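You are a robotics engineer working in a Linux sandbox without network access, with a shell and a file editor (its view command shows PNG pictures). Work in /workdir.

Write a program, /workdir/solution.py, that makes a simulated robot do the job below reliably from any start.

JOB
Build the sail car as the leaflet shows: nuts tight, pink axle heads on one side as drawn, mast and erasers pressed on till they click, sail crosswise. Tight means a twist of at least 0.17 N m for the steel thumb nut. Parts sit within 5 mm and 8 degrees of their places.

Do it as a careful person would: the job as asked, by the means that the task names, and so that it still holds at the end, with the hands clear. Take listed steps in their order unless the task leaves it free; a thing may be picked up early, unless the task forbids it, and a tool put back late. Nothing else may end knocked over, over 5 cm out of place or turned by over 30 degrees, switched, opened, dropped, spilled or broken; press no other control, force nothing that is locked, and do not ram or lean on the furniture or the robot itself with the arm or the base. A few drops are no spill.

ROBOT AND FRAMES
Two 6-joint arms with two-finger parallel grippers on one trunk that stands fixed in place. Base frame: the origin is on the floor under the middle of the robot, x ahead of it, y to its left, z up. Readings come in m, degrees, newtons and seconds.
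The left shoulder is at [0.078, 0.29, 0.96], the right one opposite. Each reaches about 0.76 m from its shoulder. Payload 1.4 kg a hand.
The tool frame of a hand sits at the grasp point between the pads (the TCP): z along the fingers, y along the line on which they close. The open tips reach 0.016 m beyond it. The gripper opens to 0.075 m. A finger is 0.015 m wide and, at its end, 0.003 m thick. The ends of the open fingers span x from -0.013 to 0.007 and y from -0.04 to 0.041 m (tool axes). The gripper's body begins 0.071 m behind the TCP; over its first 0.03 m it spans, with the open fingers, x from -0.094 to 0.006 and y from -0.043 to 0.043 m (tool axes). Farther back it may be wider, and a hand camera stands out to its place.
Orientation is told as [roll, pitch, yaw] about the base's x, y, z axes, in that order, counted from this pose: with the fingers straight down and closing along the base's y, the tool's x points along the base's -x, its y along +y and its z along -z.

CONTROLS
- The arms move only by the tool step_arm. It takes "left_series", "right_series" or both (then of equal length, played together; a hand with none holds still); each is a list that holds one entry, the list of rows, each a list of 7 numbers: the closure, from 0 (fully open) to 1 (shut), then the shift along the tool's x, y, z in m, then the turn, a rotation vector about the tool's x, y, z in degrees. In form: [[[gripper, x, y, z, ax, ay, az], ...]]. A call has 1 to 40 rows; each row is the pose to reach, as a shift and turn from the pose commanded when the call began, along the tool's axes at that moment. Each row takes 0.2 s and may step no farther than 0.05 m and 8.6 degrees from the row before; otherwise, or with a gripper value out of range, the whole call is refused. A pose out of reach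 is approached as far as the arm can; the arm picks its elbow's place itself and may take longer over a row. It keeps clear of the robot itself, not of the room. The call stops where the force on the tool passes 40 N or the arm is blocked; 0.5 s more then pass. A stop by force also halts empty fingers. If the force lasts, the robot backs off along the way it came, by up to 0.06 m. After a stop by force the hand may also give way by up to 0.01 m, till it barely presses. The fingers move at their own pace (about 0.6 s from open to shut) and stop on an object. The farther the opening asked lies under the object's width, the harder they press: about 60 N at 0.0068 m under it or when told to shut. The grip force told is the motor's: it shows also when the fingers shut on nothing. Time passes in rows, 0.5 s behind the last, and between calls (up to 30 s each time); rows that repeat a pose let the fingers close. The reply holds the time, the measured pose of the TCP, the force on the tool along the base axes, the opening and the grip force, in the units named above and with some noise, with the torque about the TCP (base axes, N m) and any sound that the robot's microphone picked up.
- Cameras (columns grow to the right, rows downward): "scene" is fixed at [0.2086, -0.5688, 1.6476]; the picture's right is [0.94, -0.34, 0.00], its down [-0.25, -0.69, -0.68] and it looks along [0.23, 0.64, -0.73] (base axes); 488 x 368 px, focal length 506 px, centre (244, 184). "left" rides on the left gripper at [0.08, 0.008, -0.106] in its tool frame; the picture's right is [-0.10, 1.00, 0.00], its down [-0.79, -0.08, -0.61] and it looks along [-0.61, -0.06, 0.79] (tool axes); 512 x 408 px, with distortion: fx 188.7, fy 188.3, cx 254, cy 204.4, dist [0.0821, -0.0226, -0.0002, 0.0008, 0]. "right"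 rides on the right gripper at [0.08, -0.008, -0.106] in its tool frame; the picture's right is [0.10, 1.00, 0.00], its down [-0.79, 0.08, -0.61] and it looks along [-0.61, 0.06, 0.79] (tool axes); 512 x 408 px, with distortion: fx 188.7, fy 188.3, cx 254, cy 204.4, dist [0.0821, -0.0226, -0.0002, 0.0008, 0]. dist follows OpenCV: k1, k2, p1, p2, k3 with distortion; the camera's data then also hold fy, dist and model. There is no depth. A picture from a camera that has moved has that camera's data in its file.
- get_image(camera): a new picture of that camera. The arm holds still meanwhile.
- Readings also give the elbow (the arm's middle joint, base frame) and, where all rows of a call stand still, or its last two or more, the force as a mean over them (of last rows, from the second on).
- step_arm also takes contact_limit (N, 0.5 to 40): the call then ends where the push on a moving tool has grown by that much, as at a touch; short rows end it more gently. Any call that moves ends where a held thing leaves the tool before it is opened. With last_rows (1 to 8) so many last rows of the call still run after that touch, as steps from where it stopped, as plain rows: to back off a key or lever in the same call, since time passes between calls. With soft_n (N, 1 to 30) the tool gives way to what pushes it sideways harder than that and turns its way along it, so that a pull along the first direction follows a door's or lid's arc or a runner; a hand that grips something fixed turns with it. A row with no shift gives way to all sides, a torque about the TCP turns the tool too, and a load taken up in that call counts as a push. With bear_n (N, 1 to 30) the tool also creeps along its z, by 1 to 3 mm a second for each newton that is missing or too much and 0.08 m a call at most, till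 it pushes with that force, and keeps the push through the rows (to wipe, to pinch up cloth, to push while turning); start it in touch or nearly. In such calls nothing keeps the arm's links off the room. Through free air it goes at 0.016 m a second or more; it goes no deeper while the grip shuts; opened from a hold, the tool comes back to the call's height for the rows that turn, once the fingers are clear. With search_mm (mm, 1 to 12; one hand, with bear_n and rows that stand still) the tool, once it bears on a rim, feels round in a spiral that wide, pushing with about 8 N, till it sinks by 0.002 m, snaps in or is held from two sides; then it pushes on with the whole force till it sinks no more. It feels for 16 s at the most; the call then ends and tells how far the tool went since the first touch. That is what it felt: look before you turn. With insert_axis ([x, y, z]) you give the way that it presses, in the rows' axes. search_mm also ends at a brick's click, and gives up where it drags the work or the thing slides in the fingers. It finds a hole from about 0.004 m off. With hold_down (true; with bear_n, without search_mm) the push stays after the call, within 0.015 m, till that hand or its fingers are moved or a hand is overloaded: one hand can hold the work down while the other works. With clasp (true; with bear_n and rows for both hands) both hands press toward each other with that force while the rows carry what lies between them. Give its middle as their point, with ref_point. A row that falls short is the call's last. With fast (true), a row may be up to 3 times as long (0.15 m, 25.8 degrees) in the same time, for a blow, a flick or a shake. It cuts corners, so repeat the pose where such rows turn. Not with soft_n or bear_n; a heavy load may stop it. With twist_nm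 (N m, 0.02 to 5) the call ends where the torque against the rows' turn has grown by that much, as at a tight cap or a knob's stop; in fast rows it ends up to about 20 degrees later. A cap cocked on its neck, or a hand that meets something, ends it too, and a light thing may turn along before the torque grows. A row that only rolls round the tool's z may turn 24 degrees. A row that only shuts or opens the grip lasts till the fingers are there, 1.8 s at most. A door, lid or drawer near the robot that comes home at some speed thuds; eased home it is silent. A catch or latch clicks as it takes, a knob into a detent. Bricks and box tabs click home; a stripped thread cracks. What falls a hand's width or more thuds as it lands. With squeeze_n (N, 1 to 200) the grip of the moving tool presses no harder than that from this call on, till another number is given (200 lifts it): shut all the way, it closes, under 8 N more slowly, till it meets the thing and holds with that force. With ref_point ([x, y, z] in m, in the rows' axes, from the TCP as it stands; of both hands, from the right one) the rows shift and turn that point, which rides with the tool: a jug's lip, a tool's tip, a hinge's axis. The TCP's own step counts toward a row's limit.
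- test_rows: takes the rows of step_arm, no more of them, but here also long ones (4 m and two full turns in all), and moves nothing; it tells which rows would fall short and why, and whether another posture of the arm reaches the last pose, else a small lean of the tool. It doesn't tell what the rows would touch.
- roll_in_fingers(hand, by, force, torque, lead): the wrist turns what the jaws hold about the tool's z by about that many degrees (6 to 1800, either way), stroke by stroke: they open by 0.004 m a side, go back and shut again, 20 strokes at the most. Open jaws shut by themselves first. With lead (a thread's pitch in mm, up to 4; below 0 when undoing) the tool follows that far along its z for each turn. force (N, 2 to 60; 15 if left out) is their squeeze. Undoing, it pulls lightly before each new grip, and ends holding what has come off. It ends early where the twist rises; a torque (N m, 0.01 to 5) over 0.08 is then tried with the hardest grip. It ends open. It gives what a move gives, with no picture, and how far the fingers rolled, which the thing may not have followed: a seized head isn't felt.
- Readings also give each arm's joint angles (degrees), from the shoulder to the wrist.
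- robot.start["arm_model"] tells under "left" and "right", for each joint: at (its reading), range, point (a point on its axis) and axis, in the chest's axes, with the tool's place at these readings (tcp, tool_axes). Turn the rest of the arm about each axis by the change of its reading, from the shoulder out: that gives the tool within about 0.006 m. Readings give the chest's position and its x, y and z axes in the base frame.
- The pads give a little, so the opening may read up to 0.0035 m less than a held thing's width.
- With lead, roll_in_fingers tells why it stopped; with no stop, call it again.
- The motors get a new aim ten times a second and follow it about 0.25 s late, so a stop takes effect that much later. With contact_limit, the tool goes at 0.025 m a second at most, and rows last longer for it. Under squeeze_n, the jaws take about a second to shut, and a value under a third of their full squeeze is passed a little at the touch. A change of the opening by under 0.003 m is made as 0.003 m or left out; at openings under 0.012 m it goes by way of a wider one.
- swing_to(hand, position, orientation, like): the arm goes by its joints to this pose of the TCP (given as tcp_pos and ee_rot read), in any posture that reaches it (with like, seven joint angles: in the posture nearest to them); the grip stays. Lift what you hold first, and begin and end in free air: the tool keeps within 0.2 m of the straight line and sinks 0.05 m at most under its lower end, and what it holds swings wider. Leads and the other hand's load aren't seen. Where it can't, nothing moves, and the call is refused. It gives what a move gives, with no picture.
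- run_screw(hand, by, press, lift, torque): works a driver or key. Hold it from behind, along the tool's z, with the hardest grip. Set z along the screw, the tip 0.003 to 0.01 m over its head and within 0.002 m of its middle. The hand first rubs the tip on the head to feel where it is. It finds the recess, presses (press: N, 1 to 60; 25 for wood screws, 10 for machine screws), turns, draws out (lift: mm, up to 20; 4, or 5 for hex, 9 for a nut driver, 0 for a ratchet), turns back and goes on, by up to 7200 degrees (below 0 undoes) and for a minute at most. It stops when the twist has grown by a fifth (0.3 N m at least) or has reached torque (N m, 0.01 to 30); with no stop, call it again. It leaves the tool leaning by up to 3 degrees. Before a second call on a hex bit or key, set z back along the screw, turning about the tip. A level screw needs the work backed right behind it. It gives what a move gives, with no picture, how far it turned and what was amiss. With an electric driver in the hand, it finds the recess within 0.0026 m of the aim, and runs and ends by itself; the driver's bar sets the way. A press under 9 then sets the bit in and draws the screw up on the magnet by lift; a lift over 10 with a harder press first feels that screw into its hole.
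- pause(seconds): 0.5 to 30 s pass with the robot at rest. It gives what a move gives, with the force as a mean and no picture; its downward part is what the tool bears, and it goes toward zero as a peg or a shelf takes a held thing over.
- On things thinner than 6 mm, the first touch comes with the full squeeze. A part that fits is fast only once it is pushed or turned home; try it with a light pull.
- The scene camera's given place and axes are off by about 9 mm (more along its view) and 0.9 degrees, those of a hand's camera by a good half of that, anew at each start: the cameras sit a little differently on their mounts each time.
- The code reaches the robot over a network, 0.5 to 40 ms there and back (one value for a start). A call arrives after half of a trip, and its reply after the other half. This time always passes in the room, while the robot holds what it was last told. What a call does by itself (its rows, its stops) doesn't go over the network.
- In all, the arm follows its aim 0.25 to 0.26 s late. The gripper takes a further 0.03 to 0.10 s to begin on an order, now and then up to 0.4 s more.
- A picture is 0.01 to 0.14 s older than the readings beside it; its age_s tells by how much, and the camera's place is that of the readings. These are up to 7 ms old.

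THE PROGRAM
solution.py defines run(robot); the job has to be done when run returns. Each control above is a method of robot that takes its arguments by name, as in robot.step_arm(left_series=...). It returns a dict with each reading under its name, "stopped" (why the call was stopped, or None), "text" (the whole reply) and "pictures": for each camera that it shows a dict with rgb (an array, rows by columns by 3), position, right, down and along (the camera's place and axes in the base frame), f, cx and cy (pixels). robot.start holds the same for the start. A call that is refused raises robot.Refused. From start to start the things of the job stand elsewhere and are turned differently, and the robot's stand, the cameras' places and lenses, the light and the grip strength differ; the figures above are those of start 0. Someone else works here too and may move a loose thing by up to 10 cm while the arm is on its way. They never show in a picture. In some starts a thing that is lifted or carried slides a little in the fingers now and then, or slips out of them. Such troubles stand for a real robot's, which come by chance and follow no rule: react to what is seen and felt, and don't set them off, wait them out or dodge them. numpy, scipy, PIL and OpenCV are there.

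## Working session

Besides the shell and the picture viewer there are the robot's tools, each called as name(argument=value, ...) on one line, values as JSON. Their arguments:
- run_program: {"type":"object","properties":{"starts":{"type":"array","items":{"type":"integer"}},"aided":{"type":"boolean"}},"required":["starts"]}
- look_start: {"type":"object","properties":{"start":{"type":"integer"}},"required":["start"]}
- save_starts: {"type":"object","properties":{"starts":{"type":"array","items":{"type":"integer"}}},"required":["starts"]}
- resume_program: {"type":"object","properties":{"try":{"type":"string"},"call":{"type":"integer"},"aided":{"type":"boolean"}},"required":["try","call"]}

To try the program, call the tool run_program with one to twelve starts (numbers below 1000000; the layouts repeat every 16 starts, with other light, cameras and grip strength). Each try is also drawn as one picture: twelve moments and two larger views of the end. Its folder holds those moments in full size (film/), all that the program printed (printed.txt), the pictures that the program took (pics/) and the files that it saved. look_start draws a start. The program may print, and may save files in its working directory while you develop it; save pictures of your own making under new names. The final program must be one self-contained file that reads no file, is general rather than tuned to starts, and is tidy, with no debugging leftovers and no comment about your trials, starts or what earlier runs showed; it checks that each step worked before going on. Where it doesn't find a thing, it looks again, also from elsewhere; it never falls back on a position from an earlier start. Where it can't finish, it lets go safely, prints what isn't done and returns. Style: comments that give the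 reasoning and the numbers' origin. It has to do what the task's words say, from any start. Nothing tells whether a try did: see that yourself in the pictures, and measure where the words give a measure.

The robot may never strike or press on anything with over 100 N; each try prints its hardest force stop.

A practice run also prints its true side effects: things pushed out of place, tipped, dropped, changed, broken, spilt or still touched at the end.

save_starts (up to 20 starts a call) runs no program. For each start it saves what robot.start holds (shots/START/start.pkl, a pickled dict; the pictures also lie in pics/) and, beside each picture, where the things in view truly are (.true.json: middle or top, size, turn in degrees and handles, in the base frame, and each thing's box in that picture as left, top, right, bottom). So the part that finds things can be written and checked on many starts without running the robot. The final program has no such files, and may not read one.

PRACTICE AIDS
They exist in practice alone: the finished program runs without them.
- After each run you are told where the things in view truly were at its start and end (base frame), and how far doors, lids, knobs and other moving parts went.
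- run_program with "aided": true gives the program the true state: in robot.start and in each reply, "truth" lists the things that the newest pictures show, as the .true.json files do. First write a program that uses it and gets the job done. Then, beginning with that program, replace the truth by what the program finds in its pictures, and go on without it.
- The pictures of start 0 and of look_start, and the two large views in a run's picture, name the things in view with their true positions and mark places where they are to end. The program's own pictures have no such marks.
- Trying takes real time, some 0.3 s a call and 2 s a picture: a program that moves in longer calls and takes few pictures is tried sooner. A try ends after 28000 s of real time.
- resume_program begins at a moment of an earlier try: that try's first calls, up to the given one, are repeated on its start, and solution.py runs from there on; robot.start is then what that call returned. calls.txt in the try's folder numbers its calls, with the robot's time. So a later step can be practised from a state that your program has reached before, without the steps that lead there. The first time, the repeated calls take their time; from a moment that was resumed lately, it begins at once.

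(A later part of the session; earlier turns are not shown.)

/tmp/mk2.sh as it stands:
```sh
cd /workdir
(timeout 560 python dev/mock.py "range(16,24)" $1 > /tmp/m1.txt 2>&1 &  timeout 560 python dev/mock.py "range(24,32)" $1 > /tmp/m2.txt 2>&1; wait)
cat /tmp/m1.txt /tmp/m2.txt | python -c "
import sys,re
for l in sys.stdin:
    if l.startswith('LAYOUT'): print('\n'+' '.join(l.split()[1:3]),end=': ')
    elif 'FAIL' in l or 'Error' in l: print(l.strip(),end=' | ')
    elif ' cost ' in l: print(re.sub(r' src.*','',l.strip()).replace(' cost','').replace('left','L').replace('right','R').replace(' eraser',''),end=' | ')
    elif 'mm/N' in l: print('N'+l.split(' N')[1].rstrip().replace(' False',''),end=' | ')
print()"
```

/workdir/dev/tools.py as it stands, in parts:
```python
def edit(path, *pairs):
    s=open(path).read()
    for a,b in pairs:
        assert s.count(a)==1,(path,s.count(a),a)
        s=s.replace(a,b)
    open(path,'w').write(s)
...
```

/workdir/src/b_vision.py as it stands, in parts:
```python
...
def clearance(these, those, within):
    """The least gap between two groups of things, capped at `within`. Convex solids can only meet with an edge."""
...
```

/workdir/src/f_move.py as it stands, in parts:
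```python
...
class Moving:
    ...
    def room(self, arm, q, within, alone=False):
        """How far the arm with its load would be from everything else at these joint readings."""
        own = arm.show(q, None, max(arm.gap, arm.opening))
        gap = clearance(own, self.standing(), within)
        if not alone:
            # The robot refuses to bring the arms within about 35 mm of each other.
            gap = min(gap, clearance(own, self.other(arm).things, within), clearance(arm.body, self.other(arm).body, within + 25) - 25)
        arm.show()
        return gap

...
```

```bash
cd /workdir; cat src/i_build.py
```

```text
# ---------------------------------------------------------------------------------------------
# Putting parts together.
# ---------------------------------------------------------------------------------------------

def hinged(thing, point, shift, tilt):
    """The covariance of a thing that may be shifted a little and tilted about a point."""
    lever = np.eye(6)
    lever[:3, 3:] = np.radians(np.cross(np.eye(3), thing.centre - point)).T
    return lever @ spread(shift, shift, shift, tilt, tilt, tilt) @ lever.T


def sits(part, place):
    """Whether the part is well within the job's 5 mm and 8 degrees of its place."""
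    place = part.nearest(place)
    return bool(np.linalg.norm(apply(place, part.middle) - part.centre) < 3.5 and angle(place[:3, 2], part.axis) < 6)


LEAN = 10.0     # degrees
# How far off a part may be that has been put in its place, and an axle in its groove.
PLACED, GROOVED = spread(1.3, 1.3, 1.3, 1.8, 1.8, 1.8), spread(0.4, 2.5, 0.3, 0.2, 1, 0.3)


class Fitting(Handling):

    def short_of(self, arm, place, way):
        return (place[:3, 3] - arm.load.p) @ way

    def asides(self, arm, way, size):
        """Shifts across the way to try one after the other: none, then to and fro along the pads, then across them."""
        u = unit(np.cross(way, arm.T[:3, 1]))
        return [size * (a * u + b * np.cross(way, u)) for a, b in ((0, 0), (1, 0), (-1, 0), (0, 1), (0, -1), (2, 0), (-2, 0))]

    def enter(self, arm, place, way, rim, lead, tolerance):
        """
        Starts the load into or onto its mate. `rim` mm before its place it could be stopped by the mate's rim;
        its point `lead` comes first. It is tried lightly, and again a little aside, till it passes the rim.
        """
        for attempt, aside in enumerate([0 * Z] + self.asides(arm, way, 1.5 * tolerance)):
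            if arm.engaged:
                return
            hover = shifted(place, aside - (rim + 2.5) * way)
            if attempt:
                self.glide(arm, self.tool_for(arm, shifted(hover, -2 * way)), 9, free=False)
                self.check_hold(arm, witness=attempt == 1)
            self.glide(arm, self.tool_for(arm, shifted(hover, -0.5 * way)), 9)
            self.home_in(arm, self.tool_for(arm, hover), apply(arm.hold, lead), tolerance, way, 4)
            self.glide(arm, self.tool_for(arm, shifted(hover, 9 * way)), 5, free=False)
            arm.engaged = self.short_of(arm, place, way) < rim - 2.5
        if not arm.engaged:
            self.glide(arm, self.tool_for(arm, shifted(place, -(rim + 10) * way)), 9, free=False)
            raise Trouble('the %s does not go in' % arm.load.name)

    def feed(self, arm, place, way, stride, most):
        """
        Slides the load toward its place, and returns the mm left. A stride that is held up bends the soft arm
        aside; so strides are short, and a load that sticks is pushed straight on, with `most` N at the most.
        """
        left, force = self.short_of(arm, place, way), 0
        while left > 1.5 and force <= most:
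            before, step = left, min(left + 2.5, 5 if force else stride)
            self.glide(arm, self.tool_for(arm, shifted(place, (step - left) * way)), 8, False, force * way)
            left = self.short_of(arm, place, way)
            force = force + 2 if before - left < step / 3 else max(force - 2 * (before - left > step), 0)
        return left

    def slide_home(self, arm, place, way, rim, stride, most, enough=2.0):
        """Feeds the load; where it catches, it is drawn back, though not off its mate, and tried a little aside."""
        for attempt, aside in enumerate(self.asides(arm, way, 1.5)):
            left = self.feed(arm, shifted(place, aside), way, stride, most)
            if left < enough:
                return
            self.glide(arm, self.tool_for(arm, shifted(place, -min(left + 6 + 6 * attempt, rim - 4) * way)), 8, free=False)
        raise Trouble('the %s sticks on its way' % arm.load.name)

    def lean(self, pushes):
        """Plays rows of (place, force) for each arm: its load is taken to that place and pushes with that force."""
        series = {}
        for arm, rows in pushes.items():
            postures = [arm.flaws.joints(self.tool_for(arm, place)) for place, _ in rows]
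            series[arm] = [q + arm.droop + arm.strain(q, force, arm.hold[:3, 3]) for q, (_, force) in zip(postures, rows)]
        self.send(series)

    def strongest(self, arm, way):
        """
        The hardest push that the robot allows. The soft arm has to be aimed up to 9 mm a newton beyond what it
        presses; but an aim may lie neither 0.2 m from the tool nor within about 35 mm of the other arm.
        """
        other, at = self.other(arm), arm.hold[:3, 3]
        for force in np.arange(min(190 / arm.give(arm.q, way, arm.load.p), 32), 10, -1):
            arm.show(arm.q + arm.strain(arm.q, force * way, at))
            if clearance(arm.body, other.body, 35) >= 35:
                break
        arm.show()
        return force

    def press(self, arm, place, way, backing=None):
        """
        Presses harder each time, till it clicks. backing: the place of the other hand's load, which pushes back
        2 N harder. A call that ends 0.1 m short of its aim counts as blocked, so each press eases off in its call.
        """
        pushers = {arm: (place, way, 0)}
        if backing is not None:
            pushers[self.other(arm)] = backing, -way, 2
        most = min(self.strongest(each, d) - more for each, (_, d, more) in pushers.items())
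        for peak in np.minimum((15, 20, 25, 30), most):
            if arm.load.fast:
                return
            shares = np.r_[np.linspace(0, 1, int(peak / 2.5))[1:], np.ones(5), np.linspace(1, 0.05, int(peak / 2.5))]
            now = {each: shifted(T, -self.short_of(each, T, d) * d) for each, (T, d, _) in pushers.items()}
            self.lean({each: [(now[each], share * (peak + more) * d) for share in shares] for each, (_, d, more) in pushers.items()})

    def hook_in(self, part, seat, rim, foot, peg, way=None):
        """
        The mast in its hole and a nut on its stud have 0.5 mm of play, less than the arm can aim. But with the
        part leaning, the peg's edge dips into the hole from 3 mm off, and is centred as it is slid against the
        hole's side. Then the part is set upright. foot: its lowest point. peg: 1 if it is the peg, -1 if the hole.
        """
        def at(toward, shift, up, lean):
            T = shifted(part.nearest(seat()) if self.holder(part) else seat(), shift + (rim + up) * Z)
            return turned(T, lean * np.cross(Z, toward), apply(T, foot))

        goals, mates = [], {self.chassis: CRADLED}
        for arm, side in itertools.product(self.arms, (1, -1)):
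            toward = side * unit((seat()[:3, 3] - apply(arm.flaws.base, ROOT * [1, arm.side, 1])) * [1, 1, 0])
            goals.append(Stay(arm, part, [at(toward, 0, 8, LEAN), seat()], way))
        plan = self.bring(part, goals, mates)
        arm, toward = plan.arm, unit(plan.places[0][:3, 2] * [1, 1, 0])
        slide = peg * toward
        for attempt, (ahead, across) in enumerate(((0, 0), (0, 0), (2.5, 0), (-2.5, 0), (0, 2), (0, -2))):
            aside = ahead * slide + across * np.cross(Z, toward)
            start = aside - 3 * slide
            self.glide(arm, self.tool_for(arm, at(toward, start, 5, LEAN)), 9, free=not attempt)
            if attempt:
                self.check_hold(arm, mates, witness=attempt == 1)
            self.home_in(arm, self.tool_for(arm, at(toward, start, 3.5, LEAN)), apply(arm.hold, foot), 0.8, toward, 4)
            rows = [(at(toward, start, up, LEAN), 0 * Z) for up in (2, 0.5)] + [(at(toward, start, 0, LEAN), -2 * Z)] * 2
            rows += [(at(toward, start + far * slide, -1, LEAN), 0.2 * far * slide - 2.5 * Z) for far in (1, 2, 3, 4, 5, 5.5, 5.5)]
            rows += [(at(toward, aside, -2, share * LEAN), share * slide - 3 * Z) for share in (0.8, 0.6, 0.4, 0.2, 0, 0)]
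            self.lean({arm: rows})
            # A part that has missed its mate stays too high, or else has slid on beside it.
            short = self.short_of(arm, seat(), -Z)
            arm.engaged = short < rim - 3.5 and np.linalg.norm((part.p - seat()[:3, 3])[:2]) < 5
            if arm.engaged:
                return arm
            self.glide(arm, shifted(arm.T, max(rim + 6 - short, 3) * Z), 9, free=False)
        raise Trouble('the %s does not find its way in' % part.name)

    def confirm(self, arm, part, place, mates=None, doubt=PLACED):
        """Looks whether a part that has been let go sits in its place."""
        part.T, part.doubt = place, doubt
        seen = self.scan([arm], part, doubt, 9 * doubt, mates)[part]
        part.fitted = part.fast or bool(seen) and sits(part, place)
        if not seen:
            part.lose()
        if not part.fitted:
            raise Trouble('the %s has not stayed in its place' % part.name)


# ---------------------------------------------------------------------------------------------
# Screwing a nut down. The thread rises 1 mm a turn, and the nut has six turns to go.
# ---------------------------------------------------------------------------------------------

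NUT_SEAT = DECK_TOP + NUT_HEIGHT / 2        # the height of a seated nut's middle
NUT_OPEN, NUT_LIGHT = 36.0, 21.8            # openings: 6 mm clear on each side, and a squeeze of about 15 N
TIGHT, TIGHT_ENOUGH = 0.33, 0.25            # N m: the 0.17 asked for, with room for the joints' friction
LOOSE = 0.12                                # N m: friction alone shows as less than this


class Screwing(Fitting):

    def around(self, nut, pitch, yaws):
        """Tool poses with the nut's head in the middle of the pads and the fingertips clear of the deck."""
        R = spin(1, -pitch) @ DOWN
        T = pose(2 * Z - R @ [-1.5, 0, TIP - 7.5], R)
        T[2, 3] += max(0, DECK_TOP + 1.7 - nut.p[2] - apply(T, TIP_CORNERS * [1, 0, 1])[:, 2].min())
        return np.array([pose(nut.p, spin(2, yaw)) @ T for yaw in yaws])

    def best_stroke(self, nut):
        """The arm, the tool's pitch and the yaws (10 degrees apart, clockwise) of the longest easy stroke."""
        strokes, yaws = [], np.arange(720, 0, -10)
        for arm, pitch in itertools.product(self.arms, range(0, 41, 5)):
            cost, q = arm.unease(self.around(nut, pitch, yaws))
            first = 0
            for i in range(1, len(yaws)):
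                if cost[i] > 4 or cost[i - 1] > 4 or np.abs(q[i] - q[i - 1]).max() > 16:
                    first = i
                strokes.append((10 * (i - first) - 2 * pitch - 5 * cost[first:i + 1].mean(), arm, pitch, slice(first, i + 1)))
        checked = {}
        for _, arm, pitch, span in sorted(strokes, key=lambda stroke: -stroke[0]):
            if len(yaws[span]) < 6:
                break
            things = self.standing([nut, self.deck]) + self.other(arm).show(PARKED)
            for yaw, T in zip(yaws[span] % 360, self.around(nut, pitch, yaws[span])):
                if (arm, pitch, yaw) not in checked:
                    arm.show(arm.flaws.joints(T), T, NUT_OPEN)
                    checked[arm, pitch, yaw] = (clearance(arm.fingers, things, 3) >= 3
                                                and clearance([arm.palm] + arm.links, things, 15) >= 15)
                if not checked[arm, pitch, yaw]:
                    break
            else:
                for each in self.arms:
                    each.show()
                return arm, pitch, yaws[span]
        raise NoWay('no hand can turn the nut')

    def sweep(self, arm, opening, poses, **options):
        """Gives the fingers two rows to get to the opening, and swings the tool through the poses."""
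        arm.opening = opening
        corners = [arm.aim] + [arm.flaws.joints(T) + arm.droop for T in poses]
        self.send({arm: [arm.aim] * 2 + arm.paced(corners, 45, 22)}, fast=True, **options)

    def twist(self, arm, nut):
        """The clockwise twist on the nut, from how far the joints trail; each is in doubt by its friction."""
        J = jacobian(arm.flaws.bent(arm.q), arm.side, apply(inv(arm.T), nut.p)).T * np.r_[[0.001 * np.degrees(1)] * 3, [1] * 3]
        lag = arm.aim - arm.droop - arm.q
        lag[5] -= np.clip(lag[5], -FRICTION[5], FRICTION[5])
        doubt = np.radians([0.4, 0.4, 0.4, 0.3, 0.3, 0.1]) * STIFFNESS
        loads = spread(2, 2, 4, 0.1, 0.1, 1)        # what forces and torques the pads can pass on
        return -(loads @ J.T @ np.linalg.solve(J @ loads @ J.T + spread(*doubt), np.radians(lag) * STIFFNESS))[5]

    def tighten(self, arm, nut, pitch, yaw):
        """
        Turns on in small steps with the hardest grip, and returns the greatest twist. The pads slip on the steel
        till they bear on its corners, which are 30 degrees apart.
        """
        poses, step = self.around(nut, pitch, yaw - np.arange(0, 46, 2.5)), 0
        self.sweep(arm, NUT_OPEN, poses[:1])
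        self.home_in(arm, poses[0], apply(inv(poses[0]), nut.p), 0.8, tries=4)
        self.grip(arm, 0, 200)
        lead, most = arm.aim - arm.flaws.joints(poses[0]), 0
        while step < (len(poses) - 2 if most > LOOSE else 6) and most < TIGHT:
            step += 2 if most < 0.2 else 1
            T = poses[step]
            try:
                self.send({arm: [arm.flaws.joints(T) + lead]})
            except Slip:
                break
            if abs(apply(inv(arm.T), nut.p)[0] - apply(inv(T), nut.p)[0]) > 3 or arm.gap < 21:
                break       # the pads are rolling off
            most = max(most, self.twist(arm, nut))
        self.relax(arm)
        self.grip(arm, NUT_OPEN)
        return most

    def run_down(self, arm, nut, pitch, yaws):
        """
        Turns the nut with a light grip, four turns at the most, and tells whether it should be seated by now.
        The picture tells its height to half a turn. Too many turns do no harm: the grip just slips.
        """
        left, stroke = 360 * (nut.p[2] - NUT_SEAT + 1), yaws[0] - yaws[-1]
        for _ in range(int(np.ceil(np.clip(left, 250, 1300) / stroke))):
            self.sweep(arm, NUT_OPEN, self.around(nut, pitch, self.way_back(arm, nut, pitch, yaws, 0)), squeeze_n=200.0)
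            try:
                self.sweep(arm, NUT_LIGHT, self.around(nut, pitch, yaws))
            except Slip:
                return True
            nut.T = pose(nut.p - Z * np.clip(stroke / 360, 0, nut.p[2] - NUT_SEAT))
        self.grip(arm, NUT_OPEN)
        return left < 1500

    def screw_down(self, nut):
        arm, pitch, yaws = self.best_stroke(nut)
        middle, twists = len(yaws) // 2 - 2, []
        self.park(self.other(arm))
        arm.opening, start = NUT_OPEN, self.around(nut, pitch, yaws[:1])[0]
        self.travel(arm, backed_off(start, 25))
        for _ in range(10):
            if not self.look([arm], {nut: spread(0.4, 0.4, 1.5, 0.5, 0.5, 0.5)})[nut]:
                nut.lose()
< truncated lines 272-283 >
...   self.confirm(arm, nut, self.chassis.T @ pose((np.sign(nut.p[0]) * STUD_X, 0, NUT_SEAT)))
        nut.fast = True

    def way_back(self, arm, nut, pitch, yaws, to):
        """The stroke's yaws from the hand's present one to number `to`."""
        now = np.argmin([np.linalg.norm(turn_of(T @ inv(arm.T))) for T in self.around(nut, pitch, yaws)])
        return yaws[np.linspace(now, to, abs(to - now) + 1).round().astype(int)]


# ---------------------------------------------------------------------------------------------
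# The leaflet's steps. The chassis (step 1) lies in its cradle.
# ---------------------------------------------------------------------------------------------

AXLE_HEIGHT = 26.2                                  # an axle lies in its groove, 11 mm high, under the deck
HEAD_END = 35 + 2 * HUB_HALF + HEAD_LENGTH          # chassis, left wheel and the axle's head lie against each other
SOCKET = 27.0                                       # so deep a pencil's point goes into an eraser
MAST_FOOT = 17.0
FIRM = 35.0                                         # N; the pads hold about as much lengthwise as they squeeze
GOES = 6


class Building(Screwing):
    room_made = False

    def on_car(self, p, axis=Z):
        return self.chassis.T @ along(np.array(p, float), axis)

    def on_mast(self, height, yaw=0):
        """A pose on the mast, turned so far from the car's own heading."""
        return pose(self.mast.at(height), turn(swing(Z, self.mast.axis)) @ self.chassis.T[:3, :3] @ spin(2, yaw))

    def room_for(self, arm, T):
        """The room that an arm will take up with its tool in this pose."""
        things = [copy.copy(thing) for thing in arm.show(arm.flaws.joints(T), T) if thing is not arm.load]
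        arm.show()
        return things

    def regrip(self, part, place, way, arms, reserved=()):
        """Takes a part where it sits on its mate, so as to move it to `place`. Returns the arm."""
        plan = self.match(None, [Stay(arm, part, [part.T, part.nearest(place)], way, 0, reserved) for arm in arms])
        if not plan:
            raise NoWay('no hand can take the %s where it sits' % part.name)
        self.take(plan)
        plan.arm.engaged = True
        return plan.arm

    def begun(self, part, place, way, rim):
        """Whether an earlier go has left the part on its mate, past the rim."""
        if self.holder(part):
            return False
        self.seek(part)
        rest = place[:3, 3] - part.p
        return np.linalg.norm(np.cross(rest, way)) < 6 and rest @ way < rim - 2.5 and angle(part.axis, part.nearest(place)[:3, 2]) < 20

    def approach(self, part, seat, way, rim, lead, mates, pressed=False, arms=None, reserved=()):
        """Brings the part `lead` mm before the rim of its seat(). Returns the arm, and the seat as the part is held."""
        arms = arms or self.arms
        if self.begun(part, seat(), way, rim):
            arm = self.regrip(part, seat(), way if pressed else None, arms, reserved)
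        else:
            route = [shifted(seat(), -(rim + lead) * way), seat()]
            arm = self.bring(part, [Stay(arm, part, route, way if pressed else None, 0, reserved) for arm in arms], mates).arm
        return arm, part.nearest(seat())

    def snap(self, arm, place, way, backing=None):
        """Slides an eraser onto its pencil and presses it home; with the pencil in it, it can be gripped harder."""
        self.enter(arm, place, way, SOCKET, 0 * Z, 1.2)
        self.slide_home(arm, place, way, SOCKET, 8, 2, 8)
        self.grip(arm, 0, FIRM)
        self.press(arm, place, way, backing)

    def fit_deck(self):
        seat, rim = partial(self.on_car, (0, 0, DECK_TOP - 4)), STUD_TOP - CHASSIS_TOP
        arm, place = self.approach(self.deck, seat, -Z, rim, 6, {self.chassis: CRADLED})
        self.enter(arm, place, -Z, rim, 0 * Z, 0.8)
        self.slide_home(arm, place, -Z, rim, 16, 2)
        self.let_go(arm)
        self.confirm(arm, self.deck, place)

    def fit_nut(self, number):
        seat = partial(self.on_car, ((-STUD_X, STUD_X)[number], 0, NUT_SEAT + 6))
        if not any(nut.fast or self.holder(nut) for nut in self.nuts):
            self.nuts.sort(key=lambda nut: np.linalg.norm(nut.p - seat()[:3, 3]))
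        nut = self.nuts[number]
        if not self.begun(nut, seat(), -Z, 6):
            arm = self.hook_in(nut, seat, 6, -NUT_HEIGHT / 2 * Z, -1)
            self.let_go(arm)
            self.confirm(arm, nut, nut.nearest(seat()))
        self.screw_down(nut)

    def make_room(self):
        """The mast's eraser is laid elsewhere if it lies where the car grows, or where that will keep the hands from it."""
        cap, later = self.cap, [copy.copy(part) for part in (*self.wheels, self.mast, self.sail)]
        places = [along((x, y, WHEEL_RADIUS), Y) for x in (-AXLE_X, AXLE_X) for y in (-WHEEL_Y, WHEEL_Y)]
        for part, T in zip(later, places + [pose((MAST_X, 0, MAST_FOOT + z)) for z in (0, COLLAR_TOP)]):
            part.T = T
        top = self.on_car((MAST_X, 0, MAST_FOOT + MAST_LENGTH - SOCKET))
        goals = self.stays(cap, [shifted(top, (SOCKET + 10) * Z), top], -Z)
        if self.holder(cap):
            return self.put_down(self.holder(cap))
        if in_lanes(apply(cap.T, cap.wire)).any() or not self.match(self.lying(cap, cap.T, later), self.lying(cap, cap.T)):
            plan = self.detour(cap, goals, later=later)
            if plan:
                self.go_round(plan)
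        self.room_made = True

    def fit_wheel(self, wheel, x, side):
        """
        The hub passes the chassis by 1.7 mm and the tyre its frame by 2.4 mm. So the wheel comes down farther out
        till the hub is beside the chassis, 8.5 mm over its place, and goes inward there, just above the frame.
        """
        def at(out, up):
            place = along((x, side * (WHEEL_Y + out), WHEEL_RADIUS + up), Y)
            return wheel.nearest(place) if self.holder(wheel) else place

        wheel.fitted = not self.holder(wheel) and sits(wheel, at(0, 0))
        if wheel.fitted:
            return
        arm = self.bring(wheel, self.stays(wheel, [at(4, 22), at(0, 0)]), {}).arm
        self.glide(arm, self.tool_for(arm, at(4, 9)), 7, free=False)
        for out in (-0.3, 1.5, -2, 3, -4):
            self.glide(arm, self.tool_for(arm, at(out, 9)), 5, free=False)
            self.home_in(arm, self.tool_for(arm, at(out, 9)), arm.hold[:3, 3], 1.2, Z, 2)
            if self.feed(arm, at(out, 0), -Z, 12, 0) < 2.5:
                self.let_go(arm)
                return self.confirm(arm, wheel, wheel.nearest(at(0, 0)))
        self.glide(arm, self.tool_for(arm, at(2, 25)), 9, free=False)
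        raise Trouble('the wheel does not go down into its frame')

    def fit_axle(self, axle, x, near, far):
        """
        A wheel that the axle drags along is cocked by its frame and locks on it; so the right hand holds the far
        one. The last 5 mm, for which the fingers need another grasp, are left till the eraser goes on.
        """
        seat, rim = partial(self.on_car, (x, HEAD_END + 5, AXLE_HEIGHT), -Y), AXLE_LENGTH - HEAD_LENGTH - 3.5
        hold = self.match(None, [Stay(self.right, far, [far.T])])
        reserved = self.room_for(self.right, hold.places[0] @ hold.grasp) if hold else []
        arm, place = self.approach(axle, seat, -Y, rim, 12, {self.chassis: CRADLED}, False, [self.left], reserved)
        self.regrip(far, far.T, None, [self.right], self.room_for(arm, self.tool_for(arm, place)))
        if not arm.engaged:
            self.check_hold(arm, {near: spread(1, 1, 0.3, 1, 1, 1)}, witness=True)
        self.enter(arm, place, place[:3, 2], rim, AXLE_LENGTH * Z, 1.5)
        near.fast = far.fast = True
        self.slide_home(arm, place, place[:3, 2], rim, 15, 4, 3)
        place = shifted(place, -self.short_of(arm, place, -Y) * -Y)
        self.let_go(self.right)
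        self.park(self.right)
        self.let_go(arm)
        for wheel in (near, far):
            wheel.T = wheel.nearest(along((x, np.sign(wheel.p[1]) * (WHEEL_Y - 0.5), WHEEL_RADIUS), Y))
        self.confirm(arm, axle, place, doubt=GROOVED)

    def fit_hub(self, hub, axle, x):
        """The left hand holds the axle's head, and first pushes it home, so that the right wheel leaves room."""
        seat = partial(self.on_car, (x, HEAD_END - AXLE_LENGTH + SOCKET, AXLE_HEIGHT), -Y)
        arm, place = self.approach(hub, seat, Y, SOCKET, 14, {}, True, [self.right])
        home = self.on_car((x, HEAD_END, AXLE_HEIGHT), -Y)
        self.regrip(axle, home, -Y, [self.left], self.room_for(arm, self.tool_for(arm, place)))
        self.feed(self.left, axle.nearest(home), -Y, 8, 4)
        self.lean({self.left: [(axle.T, -force * Y) for force in (2, 4, 6, 6, 6, 4, 2)]})
        self.snap(arm, place, Y, axle.T)
        axle.fast = hub.fast
        self.let_go(arm)
        self.let_go(self.left)
        self.confirm(self.left, axle, axle.nearest(home), doubt=GROOVED)
        self.confirm(arm, hub, place)

    def fit_mast(self):
        seat, rim = partial(self.on_car, (MAST_X, 0, MAST_FOOT)), CHASSIS_TOP - MAST_FOOT
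        if self.begun(self.mast, seat(), -Z, rim):
            arm = self.regrip(self.mast, seat(), -Z, self.arms)
        else:
            arm = self.hook_in(self.mast, seat, rim, 0 * Z, 1, -Z)
        place = self.mast.nearest(seat())
        self.feed(arm, place, -Z, 8, 2)
        self.press(arm, place, -Z)
        self.let_go(arm)
        self.confirm(arm, self.mast, place)

    def fit_sail(self):
        """High over the mast the arms reach only straight ahead, so the sail may have to go on askew."""
        sail, rim, goals = self.sail, MAST_LENGTH - COLLAR_TOP, []
        if self.begun(sail, self.on_mast(COLLAR_TOP), -self.mast.axis, rim):
            yaw = offset(self.on_mast(0), sail.T)[5]
            arm, end = self.regrip(sail, self.on_mast(COLLAR_TOP, yaw), None, self.arms), sail.T
            yaw = offset(self.on_mast(0), sail.T)[5]
        else:
            for yaw in range(-60, 61, 20):
                route = [self.on_mast(MAST_LENGTH + 12, yaw), self.on_mast(COLLAR_TOP, yaw)]
                goals += self.stays(sail, route, extra=6) + self.stays(sail, route + [self.on_mast(COLLAR_TOP)], extra=abs(yaw) / 60)
            plan = self.bring(sail, goals, {self.mast: hinged(self.mast, self.mast.p, 0.3, 0.5)})
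            arm, yaw, end = plan.arm, offset(self.on_mast(0), plan.places[0])[5], plan.places[-1]
        self.enter(arm, self.on_mast(COLLAR_TOP, yaw), -self.mast.axis, rim, 0 * Z, 1.2)
        self.slide_home(arm, self.on_mast(COLLAR_TOP, yaw), -self.mast.axis, rim, 16, 2)
        self.swivel(arm, end)

    def swivel(self, arm, T):
        """Turns the sail on the mast till it stands as in pose T, and lets it go."""
        place = self.on_mast(COLLAR_TOP, offset(self.on_mast(0), T)[5])
        self.glide(arm, self.tool_for(arm, place), free=False)
        self.let_go(arm)
        self.confirm(arm, self.sail, place)

    def sail_askew(self):
        return (offset(self.on_mast(0), self.sail.T)[5] + 90) % 180 - 90

    def square_sail(self):
        yaw = self.sail_askew()
        goals = [goal for end in (0, 180 * np.sign(yaw)) for goal in self.stays(
            self.sail, [self.on_mast(COLLAR_TOP, each) for each in np.linspace(yaw, end, 4)])]
        plan = self.match(self.stays(self.sail, [self.sail.T]), goals)
        if not plan:
            raise NoWay('no hand can turn the sail')
        self.take(plan)
        plan.arm.engaged = True
        self.swivel(plan.arm, plan.places[-1])

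    def fit_cap(self):
        seat = partial(self.on_mast, MAST_LENGTH - SOCKET)
        arm, place = self.approach(self.cap, seat, -Z, SOCKET, 12, {self.mast: hinged(self.mast, self.mast.p, 0.3, 0.5)}, True)
        self.snap(arm, place, -self.mast.axis)
        self.let_go(arm)
        self.confirm(arm, self.cap, place, {self.sail: spread(0.5, 0.5, 0.5, 0.5, 0.5, 5)})

    def steps(self):
        """Each step's name, whether it is done, and how to do it."""
        ends = list(enumerate(((-AXLE_X, 'rear'), (AXLE_X, 'front'))))
        yield 'finding the kit', all(arm.flaws.fixes for arm in self.arms), self.survey
        yield 'the deck', self.deck.fitted, self.fit_deck
        for i, (_, end) in ends:
            yield 'the %s nut' % end, self.nuts[i].fast, partial(self.fit_nut, i)
        yield 'making room', self.room_made, self.make_room
        for wheel, ((side, name), (_, (x, end))) in zip(self.wheels, itertools.product(((1, 'left'), (-1, 'right')), ends[::-1])):
            yield 'the %s %s wheel' % (name, end), wheel.fitted, partial(self.fit_wheel, wheel, x, side)
        for i, (x, end) in ends:
            yield 'the %s axle' % end, self.axles[i].fitted, partial(self.fit_axle, self.axles[i], x, *self.wheels[1 - i::2])
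        for i, (x, end) in ends:
            yield 'the %s hub eraser' % end, self.hubs[1 - i].fast, partial(self.fit_hub, self.hubs[1 - i], self.axles[i], x)
        yield 'the mast', self.mast.fast, self.fit_mast
        yield 'the sail', self.sail.fitted, self.fit_sail
        yield 'the sail crosswise', self.sail.fitted and abs(self.sail_askew()) < 3.5, self.square_sail
        yield 'the mast eraser', self.cap.fast, self.fit_cap

    def undone(self):
        return [(name, step) for name, done, step in self.steps() if not done]

    def attempt(self, name, step, troubled, go):
        """One go at a step; after a step with trouble the hands are first got clear. Returns the name if there is new trouble."""
        try:
            if troubled:
                self.recover(go % 3 == 2 or troubled != name)
            # A part whose place isn't known may be in the way.
            for part in self.parts:
                if step != self.survey and not any(arm.load for arm in self.arms):
                    self.seek(part)
            step()
        except Trouble as trouble:
            print('At %s: %s.' % (name, trouble))
            for arm in self.arms:
                arm.shunned += [arm.q] * bool(np.abs(arm.q - PARKED).max() > 5)
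            return name
        for arm in self.arms:
            arm.shunned = []
        return None

    def build(self):
        """Always does the first step that isn't done, so a part that has come out of its place is put back."""
        goes, troubled = collections.Counter(), None
        while self.undone():
            name, step = self.undone()[0]
            goes[name] += 1
            if goes[name] > GOES:
                break
            troubled = self.attempt(name, step, troubled, goes[name] - 1)
        for _ in range(3):
            try:
                self.recover(True)
                break
            except Trouble as trouble:
                print('While clearing away: %s.' % trouble)
        print('Not done: %s.' % ', '.join(name for name, _ in self.undone()) if self.undone() else 'The sail car is built.')


def run(robot):
    Building(robot).build()
```

```bash
cd /workdir; python - <<'E'
exec(open('dev/tools.py').read())
edit('src/f_move.py', ("""            # The robot refuses to bring the arms within about 35 mm of each other.
            gap = min(gap, clearance(own, self.other(arm).things, within), clearance(arm.body, self.other(arm).body, within + 25) - 25)
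""", """            # The robot may refuse to bring the arms within 35 mm of each other, so that gap counts for less.
            other = self.other(arm)
            gap = min(gap, clearance(own, other.things, within), 0.4 * clearance(arm.body, other.body, within / 0.4))
"""))
E
cat src/h_handle.py; bash /tmp/mk2.sh hub,axle | cut -c1-260
```

```text
# ---------------------------------------------------------------------------------------------
# Choosing grasps, picking parts up, and bringing them to their places.
# ---------------------------------------------------------------------------------------------

PLAY = 4.0          # the least gap between an opened finger and the part, in mm
# The corners of the fingertips; then those of the fingers' heels, the body, the motor and the camera.
TIP_CORNERS = np.array([(x, y, TIP) for x in (7.2, -5.2) for y in (-1, 1)])
BULK = np.array([(x, y, -64) for x in (-96, 7) for y in (-47, 47)] + [(-55, 0, -44), (-80, 0, -150), (-44, 36, -150),
                (-44, -36, -150), (-80, 0, -240), (-5, 0, -240), (66, 25, -95), (66, -25, -95), (95, 25, -115),
                (95, -25, -115), (112, 0, -142)])


def backed_off(T, length):
    """Tool poses drawn back from a grasp: halfway between upward and back along the fingers, between the pads."""
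    up = unit(Z - T[..., :3, 1] * T[..., 2:3, 1])
    T = T.copy()
    T[..., :3, 3] += length * unit(up - T[..., :3, 2])
    return T


def crowding(fingers, bulk):
    """The cost of these gaps: the fingertips are placed to about 1 mm, the rest of the hand to about 5."""
    cost = (np.maximum(3.5 - fingers, 0) / 1.5) ** 2 + (np.maximum(20 - bulk, 0) / 7) ** 2
    return np.where((fingers > 0.8) & (bulk > 7), cost, np.inf)


class Stay:
    """
    All the ways for an arm to hold a part through some poses; at the last it presses along `way` and opens.
    extra: a cost on top. reserved: things that stand for the room that the other arm is going to need.
    skew: the pads close so many degrees askew, from farther out, and turn the part square to them.
    """

    def __init__(self, arm, part, poses, way=None, extra=0.0, reserved=(), skew=0):
        self.arm, self.part, self.task, self.skew = arm, part, (poses, way, extra, reserved), skew
        self.places = np.array([turned(T, skew * Z, apply(T, part.middle)) for T in poses])[:, None] @ part.likes
        self.openings = part.widths + 2 * PLAY + abs(skew) / 3
        tools = self.places[:, :, None] @ part.grasps
        self.tools = np.concatenate([tools, backed_off(tools[-1:], 35)])
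        unease, self.q = arm.unease(self.tools)
        tips = np.einsum('...ij,...pj->...pi', tools[-1, ..., :3, :3], TIP_CORNERS * np.c_[
            np.ones(len(part.widths)), self.openings / 2 + 2.4, np.ones(len(part.widths))][:, None])
        tips, bulk = tips + tools[-1, ..., None, :3, 3], BULK @ tools[-1, ..., :3, :3].swapaxes(-1, -2) + tools[-1, ..., None, :3, 3]
        self.ease = unease.max(0) + extra
        if way is not None:
            # The wrist is the softest: the part is best pressed along a line that passes near it. A click takes
            # about 18 N, which an arm that gives more than 8 mm a newton can hardly bring up.
            wrists = tools[-1, ..., :3, :] @ [-ASIDE, 0, -HAND, 1]
            self.ease += (np.linalg.norm(np.cross(wrists - poses[-1][:3, 3], way), axis=-1) / 60) ** 2
            self.ease += (2 * np.maximum(arm.give(self.q[-2], way, poses[-1][:3, 3]) - 8, 0)) ** 2
        self.cost = self.ease + crowding(*[(p[..., 2] - ground(p)).min(-1) for p in (tips, bulk)])
        self.checked = np.zeros(self.cost.shape, bool)

    def check(self, like, g, things):
        """Replaces the cost of one way, which so far knows of the ground alone, by its true one."""
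        if not self.checked[like, g]:
            arm, things, bulk = self.arm, [*things, *self.task[3]], 20
            # The fingers must also have room to close: a holder's rim or the part's neighbour may lie between them.
            arm.show(self.q[-2, like, g], self.tools[-2, like, g], self.part.widths[g])
            fingers = clearance(arm.fingers, things, 3.5)
            for T, q in list(zip(self.tools[:, like, g], self.q[:, like, g]))[::-1]:
                if crowding(fingers, bulk) < np.inf:
                    arm.show(q, T, self.openings[g])
                    fingers = clearance(arm.fingers, things, fingers)
                    bulk = clearance([arm.palm] + arm.links, things, bulk)
            cost = max(self.cost[like, g], self.ease[like, g] + crowding(fingers, bulk))
            # Poses close to a crowded one are likely to be crowded too, and are put back in the queue.
            close = np.abs(self.tools[-1, ..., :3, :] - self.tools[-1, like, g, :3]) @ [1, 1, 1, 0.02]
            self.cost[(close.sum(-1) < 1.0) & ~self.checked] += 0.25 * min(cost - self.cost[like, g], 2)
            self.cost[like, g], self.checked[like, g] = cost, True


def outlook(stays):
    """The least that each grasp can cost the left and the right arm in any of the stays; half its own cost included."""
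    never = [np.full(len(stays[0].part.costs), np.inf)]
    return np.array([np.min(never + [stay.cost.min(0) + stay.part.costs / 2 for stay in stays if stay.arm.side == side], 0)
                     for side in (1, -1)])


def in_lanes(points):
    """Whether points lie where the fingers work on the wheels, the axles and the hub erasers."""
    x, y = np.abs(points[..., 0]), points[..., 1]
    return (np.abs(x - AXLE_X) < 32) & (y > -150) & (y < 250)


class Plan:
    """An arm, a grasp, and the part's poses (of those that look the same) where it is taken and put."""

    def __init__(self, source, goal, s, d, g, cost):
        self.arm, self.part, self.cost = source.arm, source.part, cost
        self.like, self.places = self.part.likes[s], goal.places[:, d]
        self.grasp, self.width, self.skew = self.part.grasps[g], self.part.widths[g], source.skew

    def tool(self):
        """The tool's pose for taking the part where it is now."""
        return turned(self.part.T @ self.grasp, self.skew * Z, self.part.centre)


class Handling(Seeing):

    def suits(self, arm, part, g):
        """Whether the part keeps clear of the hand that holds it, but for the pads."""
        if (arm.side, g) not in part.roomy:
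            arm.show(PARKED, part.T @ part.grasps[g], part.widths[g] + 2)
            part.roomy[arm.side, g] = clearance([part], arm.fingers, 1) > 0 and clearance([part], [arm.palm], 6) >= 6
        return part.roomy[arm.side, g]

    def stays(self, part, poses, way=None, extra=0.0):
        return [Stay(arm, part, poses, way, extra) for arm in self.arms]

    def lying(self, part, T, reserved=()):
        """The stays of a part that lies in this pose. Only the mast's eraser is light, short and loose enough to be taken askew."""
        skews = (0, -26, 26) if part is self.cap and T is part.T else (0,)
        return [Stay(arm, part, [shifted(T, part.way_out * Z), T], None, abs(skew) / 5, reserved, skew)
                for arm in self.arms for skew in skews]

    def match(self, sources, goals, patience=120):
        """The best plan from one of the sources to one of the goals, or None. Without sources, each goal is its own."""
        part, best, count = goals[0].part, None, 0
        pairs = [(a, b) for b in goals for a in sources or [b] if a.arm is b.arm]
        own = [part.costs.astype(float) for _ in pairs]
        while count < patience:
            totals = np.array([a.cost.min(0) + b.cost.min(0) + c for (a, b), c in zip(pairs, own)])
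            n, g = np.unravel_index(totals.argmin(), totals.shape)
            if totals[n, g] + 0.3 + count / 50 >= (best.cost if best else np.inf):
                break
            (a, b), arm = pairs[n], pairs[n][0].arm
            if not self.suits(arm, part, g):
                own[n][g] = np.inf
                continue
            s, d, other = a.cost[:, g].argmin(), b.cost[:, g].argmin(), self.other(arm)
            things = self.standing([part]) + (other.show() if other.load else other.show(PARKED))
            b.check(d, g, things)
            if b.cost[d, g] < np.inf:
                a.check(s, g, things)
            cost, count = a.cost[s, g] + b.cost[d, g] + own[n][g], count + 1
            if cost < (best.cost if best else np.inf):
                best = Plan(a, b, s, d, g, cost)
        for arm in self.arms:
            arm.show()
        return best

    def as_held(self, arm, tasks):
        """The best plan for one of the stays' tasks with the load as it lies in the hand, or None."""
        held = copy.copy(arm.load)
        held.grasps, held.widths, held.costs = inv(arm.hold)[None], np.array([arm.width]), np.zeros(1)
        held.roomy = {(arm.side, 0): True}
        return tasks and self.match(None, [Stay(arm, held, *task) for task in tasks])

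    def free_places(self, part):
        """Poses in which the part could lie on the board, away from the other things and from the car's lanes."""
        points = np.vstack([apply(thing.T, thing.wire) for thing in self.standing([part, self.shelf])])
        obstacles = cKDTree(points[points[:, 2] > 1, :2])
        grid = np.array([(x, y, 0.0) for x in range(-130, 131, 10) for y in range(-330, 331, 10)])
        if part is self.sail and part.axis[2] > 0.98 and not self.holder(part):
            yield from ((-2, part.T @ pose(R=spin(2, yaw))) for yaw in range(-75, 76, 15) if yaw)
        for rest in part.rests + part.leans:
            for yaw in [0] if part.round and abs(rest[2, 2]) > 0.99 else range(0, 360, 30):
                T = pose(R=spin(2, yaw)) @ rest
                T = shifted(T, -apply(T, part.middle) * [1, 1, 0])
                outline = (grid[:, None] + apply(T, part.wire[::1 + len(part.wire) // 30]))[..., :2]
                room = obstacles.query(outline, distance_upper_bound=35)[0].min(1)
                cost = (np.maximum(32 - room, 0) / 10) ** 2 + np.linalg.norm(grid - part.centre, axis=1) / 200
                cost += 4 * in_lanes(outline).any(1)
                cost[(room < 10) | (np.abs(outline) > (145, 345)).any((1, 2))] = np.inf
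                for _ in range(3):
                    if cost.min() < np.inf:
                        yield cost.min(), shifted(T, grid[cost.argmin()])
                        cost[np.linalg.norm(grid - grid[cost.argmin()], axis=1) < 120] = np.inf

    def detour(self, part, goals, worth=np.inf, later=()):
        """
        A plan that lays the part down where it can be taken better for its goal, also with the `later` things
        there. None if no such plan costs less than `worth`.
        """
        sources, (costs, places) = self.lying(part, part.T), zip(*self.free_places(part))
        if not self.match(None, sources, 400):
            return None
        rests = np.array([outlook(self.lying(part, T)) for T in places])
        direct = (rests + outlook(goals)).min((1, 2))
        # A place that doesn't lead to the goal may still lead to another one that does.
        onward = np.array([20 + min((costs + direct + (rests + rest).min((1, 2))).min(), 80 + 20 * self.random.random())
                           for rest in rests])
        least = costs + (rests + outlook(sources)).min((1, 2)) + np.minimum(direct, onward)
        best = worth, None
        for i in np.argsort(least)[:25]:
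            if least[i] + 1 < best[0]:
                rest = self.lying(part, places[i], later)
                first = self.match(sources, rest, 40)
                second = first and self.match(rest, goals, 40)
                if first:
                    best = min(best, (costs[i] + first.cost + (second.cost if second else onward[i] + 10), first),
                               key=lambda way: way[0])
        return best[1]

    def opening_at(self, arm, T, width, part):
        """The widest opening, up to 9 mm a side more than the part needs, that doesn't crowd the fingers."""
        q, gaps = arm.flaws.joints(T), []
        openings = np.minimum(width + 2 * np.array([PLAY, 6.5, 9]), FULL_GAP)
        for opening in openings:
            arm.show(q, T, opening)
            gaps.append(clearance(arm.fingers, self.standing([part]), 4))
        arm.show()
        return float(openings[np.array(gaps) > gaps[0] - 0.5].max())

    def take(self, plan):
        """Goes to the part, looks at it once more from close by, and grips it."""
        arm, part = plan.arm, plan.part
        part.T = part.T @ plan.like
        self.park(self.other(arm))
        arm.opening = opening = self.opening_at(arm, plan.tool(), plan.width + abs(plan.skew) / 3, part)
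        self.travel(arm, backed_off(plan.tool(), 35))
        if not self.scan([arm], part, part.doubt, 9 * part.doubt if part.fitted else part.doubt + ASTRAY)[part] and not part.fast:
            part.lose()
            self.hunt_all(self.views[arm])
            raise Trouble('the %s is no longer where it was' % part.name)
        T = plan.tool()
        self.glide(arm, backed_off(T, 14))
        self.home_in(arm, backed_off(T, 14), TIP * Z, 1.5)
        part.stored = False
        for back in (0, 2.5):
            if back:
                # The pads have met something wider, such as the part's holder; so they try again a little higher.
                self.grip(arm, opening)
            self.glide(arm, backed_off(T, back + 0.5), 9)
            self.home_in(arm, backed_off(T, back), TIP * Z, 1.0, tries=3)
            miss = offset(T, arm.T)
            with contextlib.suppress(Slip):     # as they slip off the holder onto the part
                self.grip(arm, 0, part.squeeze)
            if arm.gap - plan.width < part.excess:
                break
        if not -5 < arm.gap - plan.width < part.excess:
            self.let_go(arm, plan.width, part)
            part.sure = part.fitted
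            raise Trouble('the %s is not between the pads' % part.name)
        part.squash(arm.gap / plan.width)
        # The pads centre the part and square it up; the other errors stay in the hold.
        arm.load, arm.hold, arm.width = part, inv(plan.grasp @ nudge(miss * [1, 0, 1, 0, 1, 0])), plan.width

    def carry(self, plan):
        """Takes the part to the first of the plan's places."""
        self.take(plan)
        plan.part.fitted = False
        self.glide(plan.arm, shifted(plan.arm.T, plan.part.way_out * Z), 12, free=False)
        self.travel(plan.arm, self.tool_for(plan.arm, plan.places[0]))

    def bring(self, part, goals, mates):
        """
        Carries a part to one of the goals, and looks at it and its mates there. Where no good grasp serves, or
        it has slid too far in the fingers, it is first laid down otherwise.
        """
        for arm in self.arms:
            if arm.load not in (None, part):
                self.put_down(arm)
        for _ in range(6):
            arm = self.holder(part)
            if arm:
                plan = self.as_held(arm, [goal.task for goal in goals if goal.arm is arm])
                if not plan:
                    self.put_down(arm)
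                    continue
                self.travel(arm, self.tool_for(arm, plan.places[0]))
            else:
                self.seek(part)
                plan = self.match(self.lying(part, part.T), goals)
                ideal = min((goal.cost.min(0) + part.costs).min() for goal in goals)
                # Each further grasp may fail, so a detour has to gain much.
                detour = (not plan or plan.cost > ideal + 12) and self.detour(part, goals, plan.cost - 8 if plan else np.inf)
                if detour:
                    self.go_round(detour)
                    continue
                if not plan:
                    break
                self.carry(plan)
            self.check_hold(plan.arm, mates)
            slide = offset(plan.grasp, inv(plan.arm.hold))
            if np.linalg.norm(slide[:3]) < 3.5 and np.linalg.norm(slide[3:]) < 6:
                return plan
        raise NoWay('no way to take the %s to its place' % part.name)

    def go_round(self, plan):
        """Lays the part down at the plan's place; one that is only to be turned is turned as it stands."""
        arm, part, place = plan.arm, plan.part, plan.places[-1]
        if np.linalg.norm(place[:3, 3] - part.p) < 0.1:
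            self.take(plan)
            arm.engaged, place = True, pose(part.p, place[:3, :3])
            self.glide(arm, self.tool_for(arm, place), free=False)
            self.leave(arm, place)
        else:
            self.carry(plan)
            self.check_hold(arm)
            self.lay(arm, place)

    def put_down(self, arm):
        """Lays the load down as it is held."""
        part = arm.load
        plan = self.as_held(arm, [([shifted(T, part.way_out * Z), T], None, cost) for cost, T in self.free_places(part)])
        if not plan:
            raise NoWay('no place to put the %s down' % part.name)
        self.travel(arm, self.tool_for(arm, plan.places[0]))
        self.lay(arm, plan.places[-1])

    def lay(self, arm, place):
        self.glide(arm, self.tool_for(arm, shifted(place, 4 * Z)), 9)
        self.glide(arm, self.tool_for(arm, shifted(place, -1.5 * Z)), 5, free=False)
        self.leave(arm, place)

    def leave(self, arm, place):
        """Lets the load go on the board, and looks how it has come to lie."""
        part = arm.load
        self.let_go(arm)
        part.T, part.doubt = place, LEVEL
        if not self.look([arm], {part: TILTED + spread(2, 2, 0, 0, 0, 0)})[part]:
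            part.lose()

    def check_hold(self, arm, mates=None, witness=False):
        """
        Looks how the part lies in the hand, and where the things are that it is to meet (thing: covariance).
        The hand's own camera hardly sees a slide along its view, and the fingers may shade the part;
        so where there is doubt the other hand looks too, from the side.
        """
        part, other = arm.load, self.other(arm)
        if arm.gap < arm.width - 6:
            raise Trouble('the %s has slipped out of the fingers' % part.name)
        before = arm.hold
        seen = self.scan([arm], part, SNUG, SLIPPED, mates)[part]
        slide = np.linalg.norm(offset(inv(before), inv(arm.hold))[:3])
        if witness or not seen or slide > 2.5:
            with contextlib.suppress(NoWay):
                if not other.load:
                    self.watch(other, [part.centre], 170, [part.centre - (arm.T @ arm.mount)[:3, 3]], 22, arm.width / 2 + 9)
                self.scan(self.arms, part, 4 * SNUG + slide ** 2 * spread(1, 0, 1, 0, 0, 0), SLIPPED, mates)
            self.park(other)

    def tool_for(self, arm, place):
        return place @ inv(arm.hold)

    def relax(self, arm):
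        """Takes the strain out of the soft joints, so that the hand stays where it is when it lets go."""
        if np.abs(arm.q + arm.droop - arm.aim).max() > 0.7:
            self.send({arm: arm.paced([arm.aim, arm.q + arm.droop], 15)})

    def let_go(self, arm, width=None, part=None):
        part, width = part or arm.load, width or arm.width
        self.relax(arm)
        arm.load, arm.engaged = None, False
        part.squash(1)
        self.grip(arm, self.opening_at(arm, arm.T, width, part))
        self.glide(arm, backed_off(arm.T, 35), 12)

    def recover(self, afresh):
        """After a trouble, gets both hands into free air. A load stays in the hand, unless it is to be taken afresh."""
        for arm in self.arms:
            part = arm.load
            if part and (arm.engaged or arm.gap < arm.width - 6):
                slipped = arm.gap < arm.width - 6
                self.let_go(arm)
                part.doubt = TILTED
                if slipped or not self.scan([arm], part, TILTED, ASTRAY)[part]:
                    part.lose()
            elif part:
                self.relax(arm)
                self.scan([arm], part, SNUG, SLIPPED)
            elif self.room(arm, arm.q, 6, alone=True) < 6:
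                self.relax(arm)
                if arm.opening < arm.gap:
                    self.grip(arm, min(arm.gap + 2 * PLAY, FULL_GAP))
                self.glide(arm, backed_off(arm.T, 35), 12)
        for arm in self.arms:
            self.park(arm)
        for arm in self.arms:
            if arm.load and afresh:
                self.put_down(arm)
                self.park(arm)

16 0: axle L 2.9 | wheel R 0.3 | axle L 3.3 | wheel R 10.3 | hub R 12.3 | axle L 17.1 | N 23 32 | hub R 13.0 | axle L 19.4 | N 17.6 19 | 
17 1: axle L 2.9 | wheel R 0.2 | axle L 3.2 | wheel R 7.4 | hub R 14.4 | axle L 17.1 | N 32 32 | hub R 11.6 | axle L 19.0 | N 16.2 19 | 
18 2: axle L 2.9 | wheel R 0.2 | axle L 3.3 | wheel R 11.3 | hub R 12.3 | axle L 17.0 | N 23 32 | hub R 13.1 | axle L 19.4 | N 17.6 19 | 
19 3: axle L 3.4 | wheel R 6.4 | axle L 3.2 | wheel R 8.0 | hub R 12.1 | axle L 19.4 | N 20.2 28 | hub R 13.0 | axle L 19.4 | N 17.9 19 | 
20 4: axle L 1.1 | wheel R 0.1 | axle L 1.2 | wheel R 0.5 | hub R 12.5 | axle L 17.3 | N 24 28 | hub R 10.5 | axle L 18.8 | N 17 18 | 
21 5: axle L 2.0 | wheel R 0.1 | axle L 1.6 | wheel R 0.6 | hub R 11.5 | axle L 16.8 | N 32 32 | hub R 11.6 | axle L 17.3 | N 32 32 | 
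22 6: axle L 2.7 | wheel R 0.3 | axle L 2.3 | wheel R 2.9 | hub R 13.6 | axle L 17.2 | N 21.1 32 | hub R 13.6 | axle L 17.1 | N 17.6 22 | 
23 7: axle L 2.6 | wheel R 0.2 | axle L 1.9 | wheel R 2.1 | hub R 11.7 | axle L 16.6 | N 32 32 | hub R 10.8 | axle L 16.8 | N 31.7 28 | 
24 8: axle L 1.6 | wheel R 0.1 | axle L 1.4 | wheel R 0.1 | hub R 9.1 | axle L 18.6 | N 32 29 | hub R 11.0 | axle L 17.6 | N 17 10.7 | 
25 9: axle L 3.5 | wheel R 7.0 | axle L 2.1 | wheel R 2.0 | hub R 15.4 | axle L 19.0 | N 26 32 | hub R 11.6 | axle L 16.6 | N 31.8 28 | 
26 10: axle L 2.4 | wheel R 0.2 | axle L 1.7 | wheel R 2.0 | hub R 12.5 | axle L 16.7 | N 32 32 | hub R 11.4 | axle L 16.8 | N 32 29 | 
27 11: axle L 1.3 | wheel R 0.1 | axle L 1.3 | wheel R 0.5 | hub R 12.2 | axle L 17.2 | N 32 32 | hub R 10.6 | axle L 18.8 | N 17 18.1 | 
28 12: axle L 2.9 | wheel R 0.3 | axle L 3.3 | wheel R 12.5 | hub R 12.3 | axle L 16.9 | N 23 32 | hub R 12.2 | axle L 19.3 | N 16.1 20 | 
29 13: axle L 2.7 | wheel R 0.3 | axle L 2.4 | wheel R 2.8 | hub R 13.6 | axle L 17.2 | N 21.2 32 | hub R 13.6 | axle L 17.1 | N 17.7 22 | 
30 14: axle L 3.1 | wheel R 7.3 | axle L 3.6 | wheel R 9.5 | hub R 13.5 | axle L 17.3 | N 17.3 32 | hub R 13.9 | axle L 16.8 | N 10.2 18 | 
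31 15: axle L 2.5 | wheel R 0.3 | axle L 2.3 | wheel R 3.0 | hub R 13.6 | axle L 17.0 | N 21.2 32 | hub R 13.6 | axle L 16.8 | N 17.4 22 | 
```

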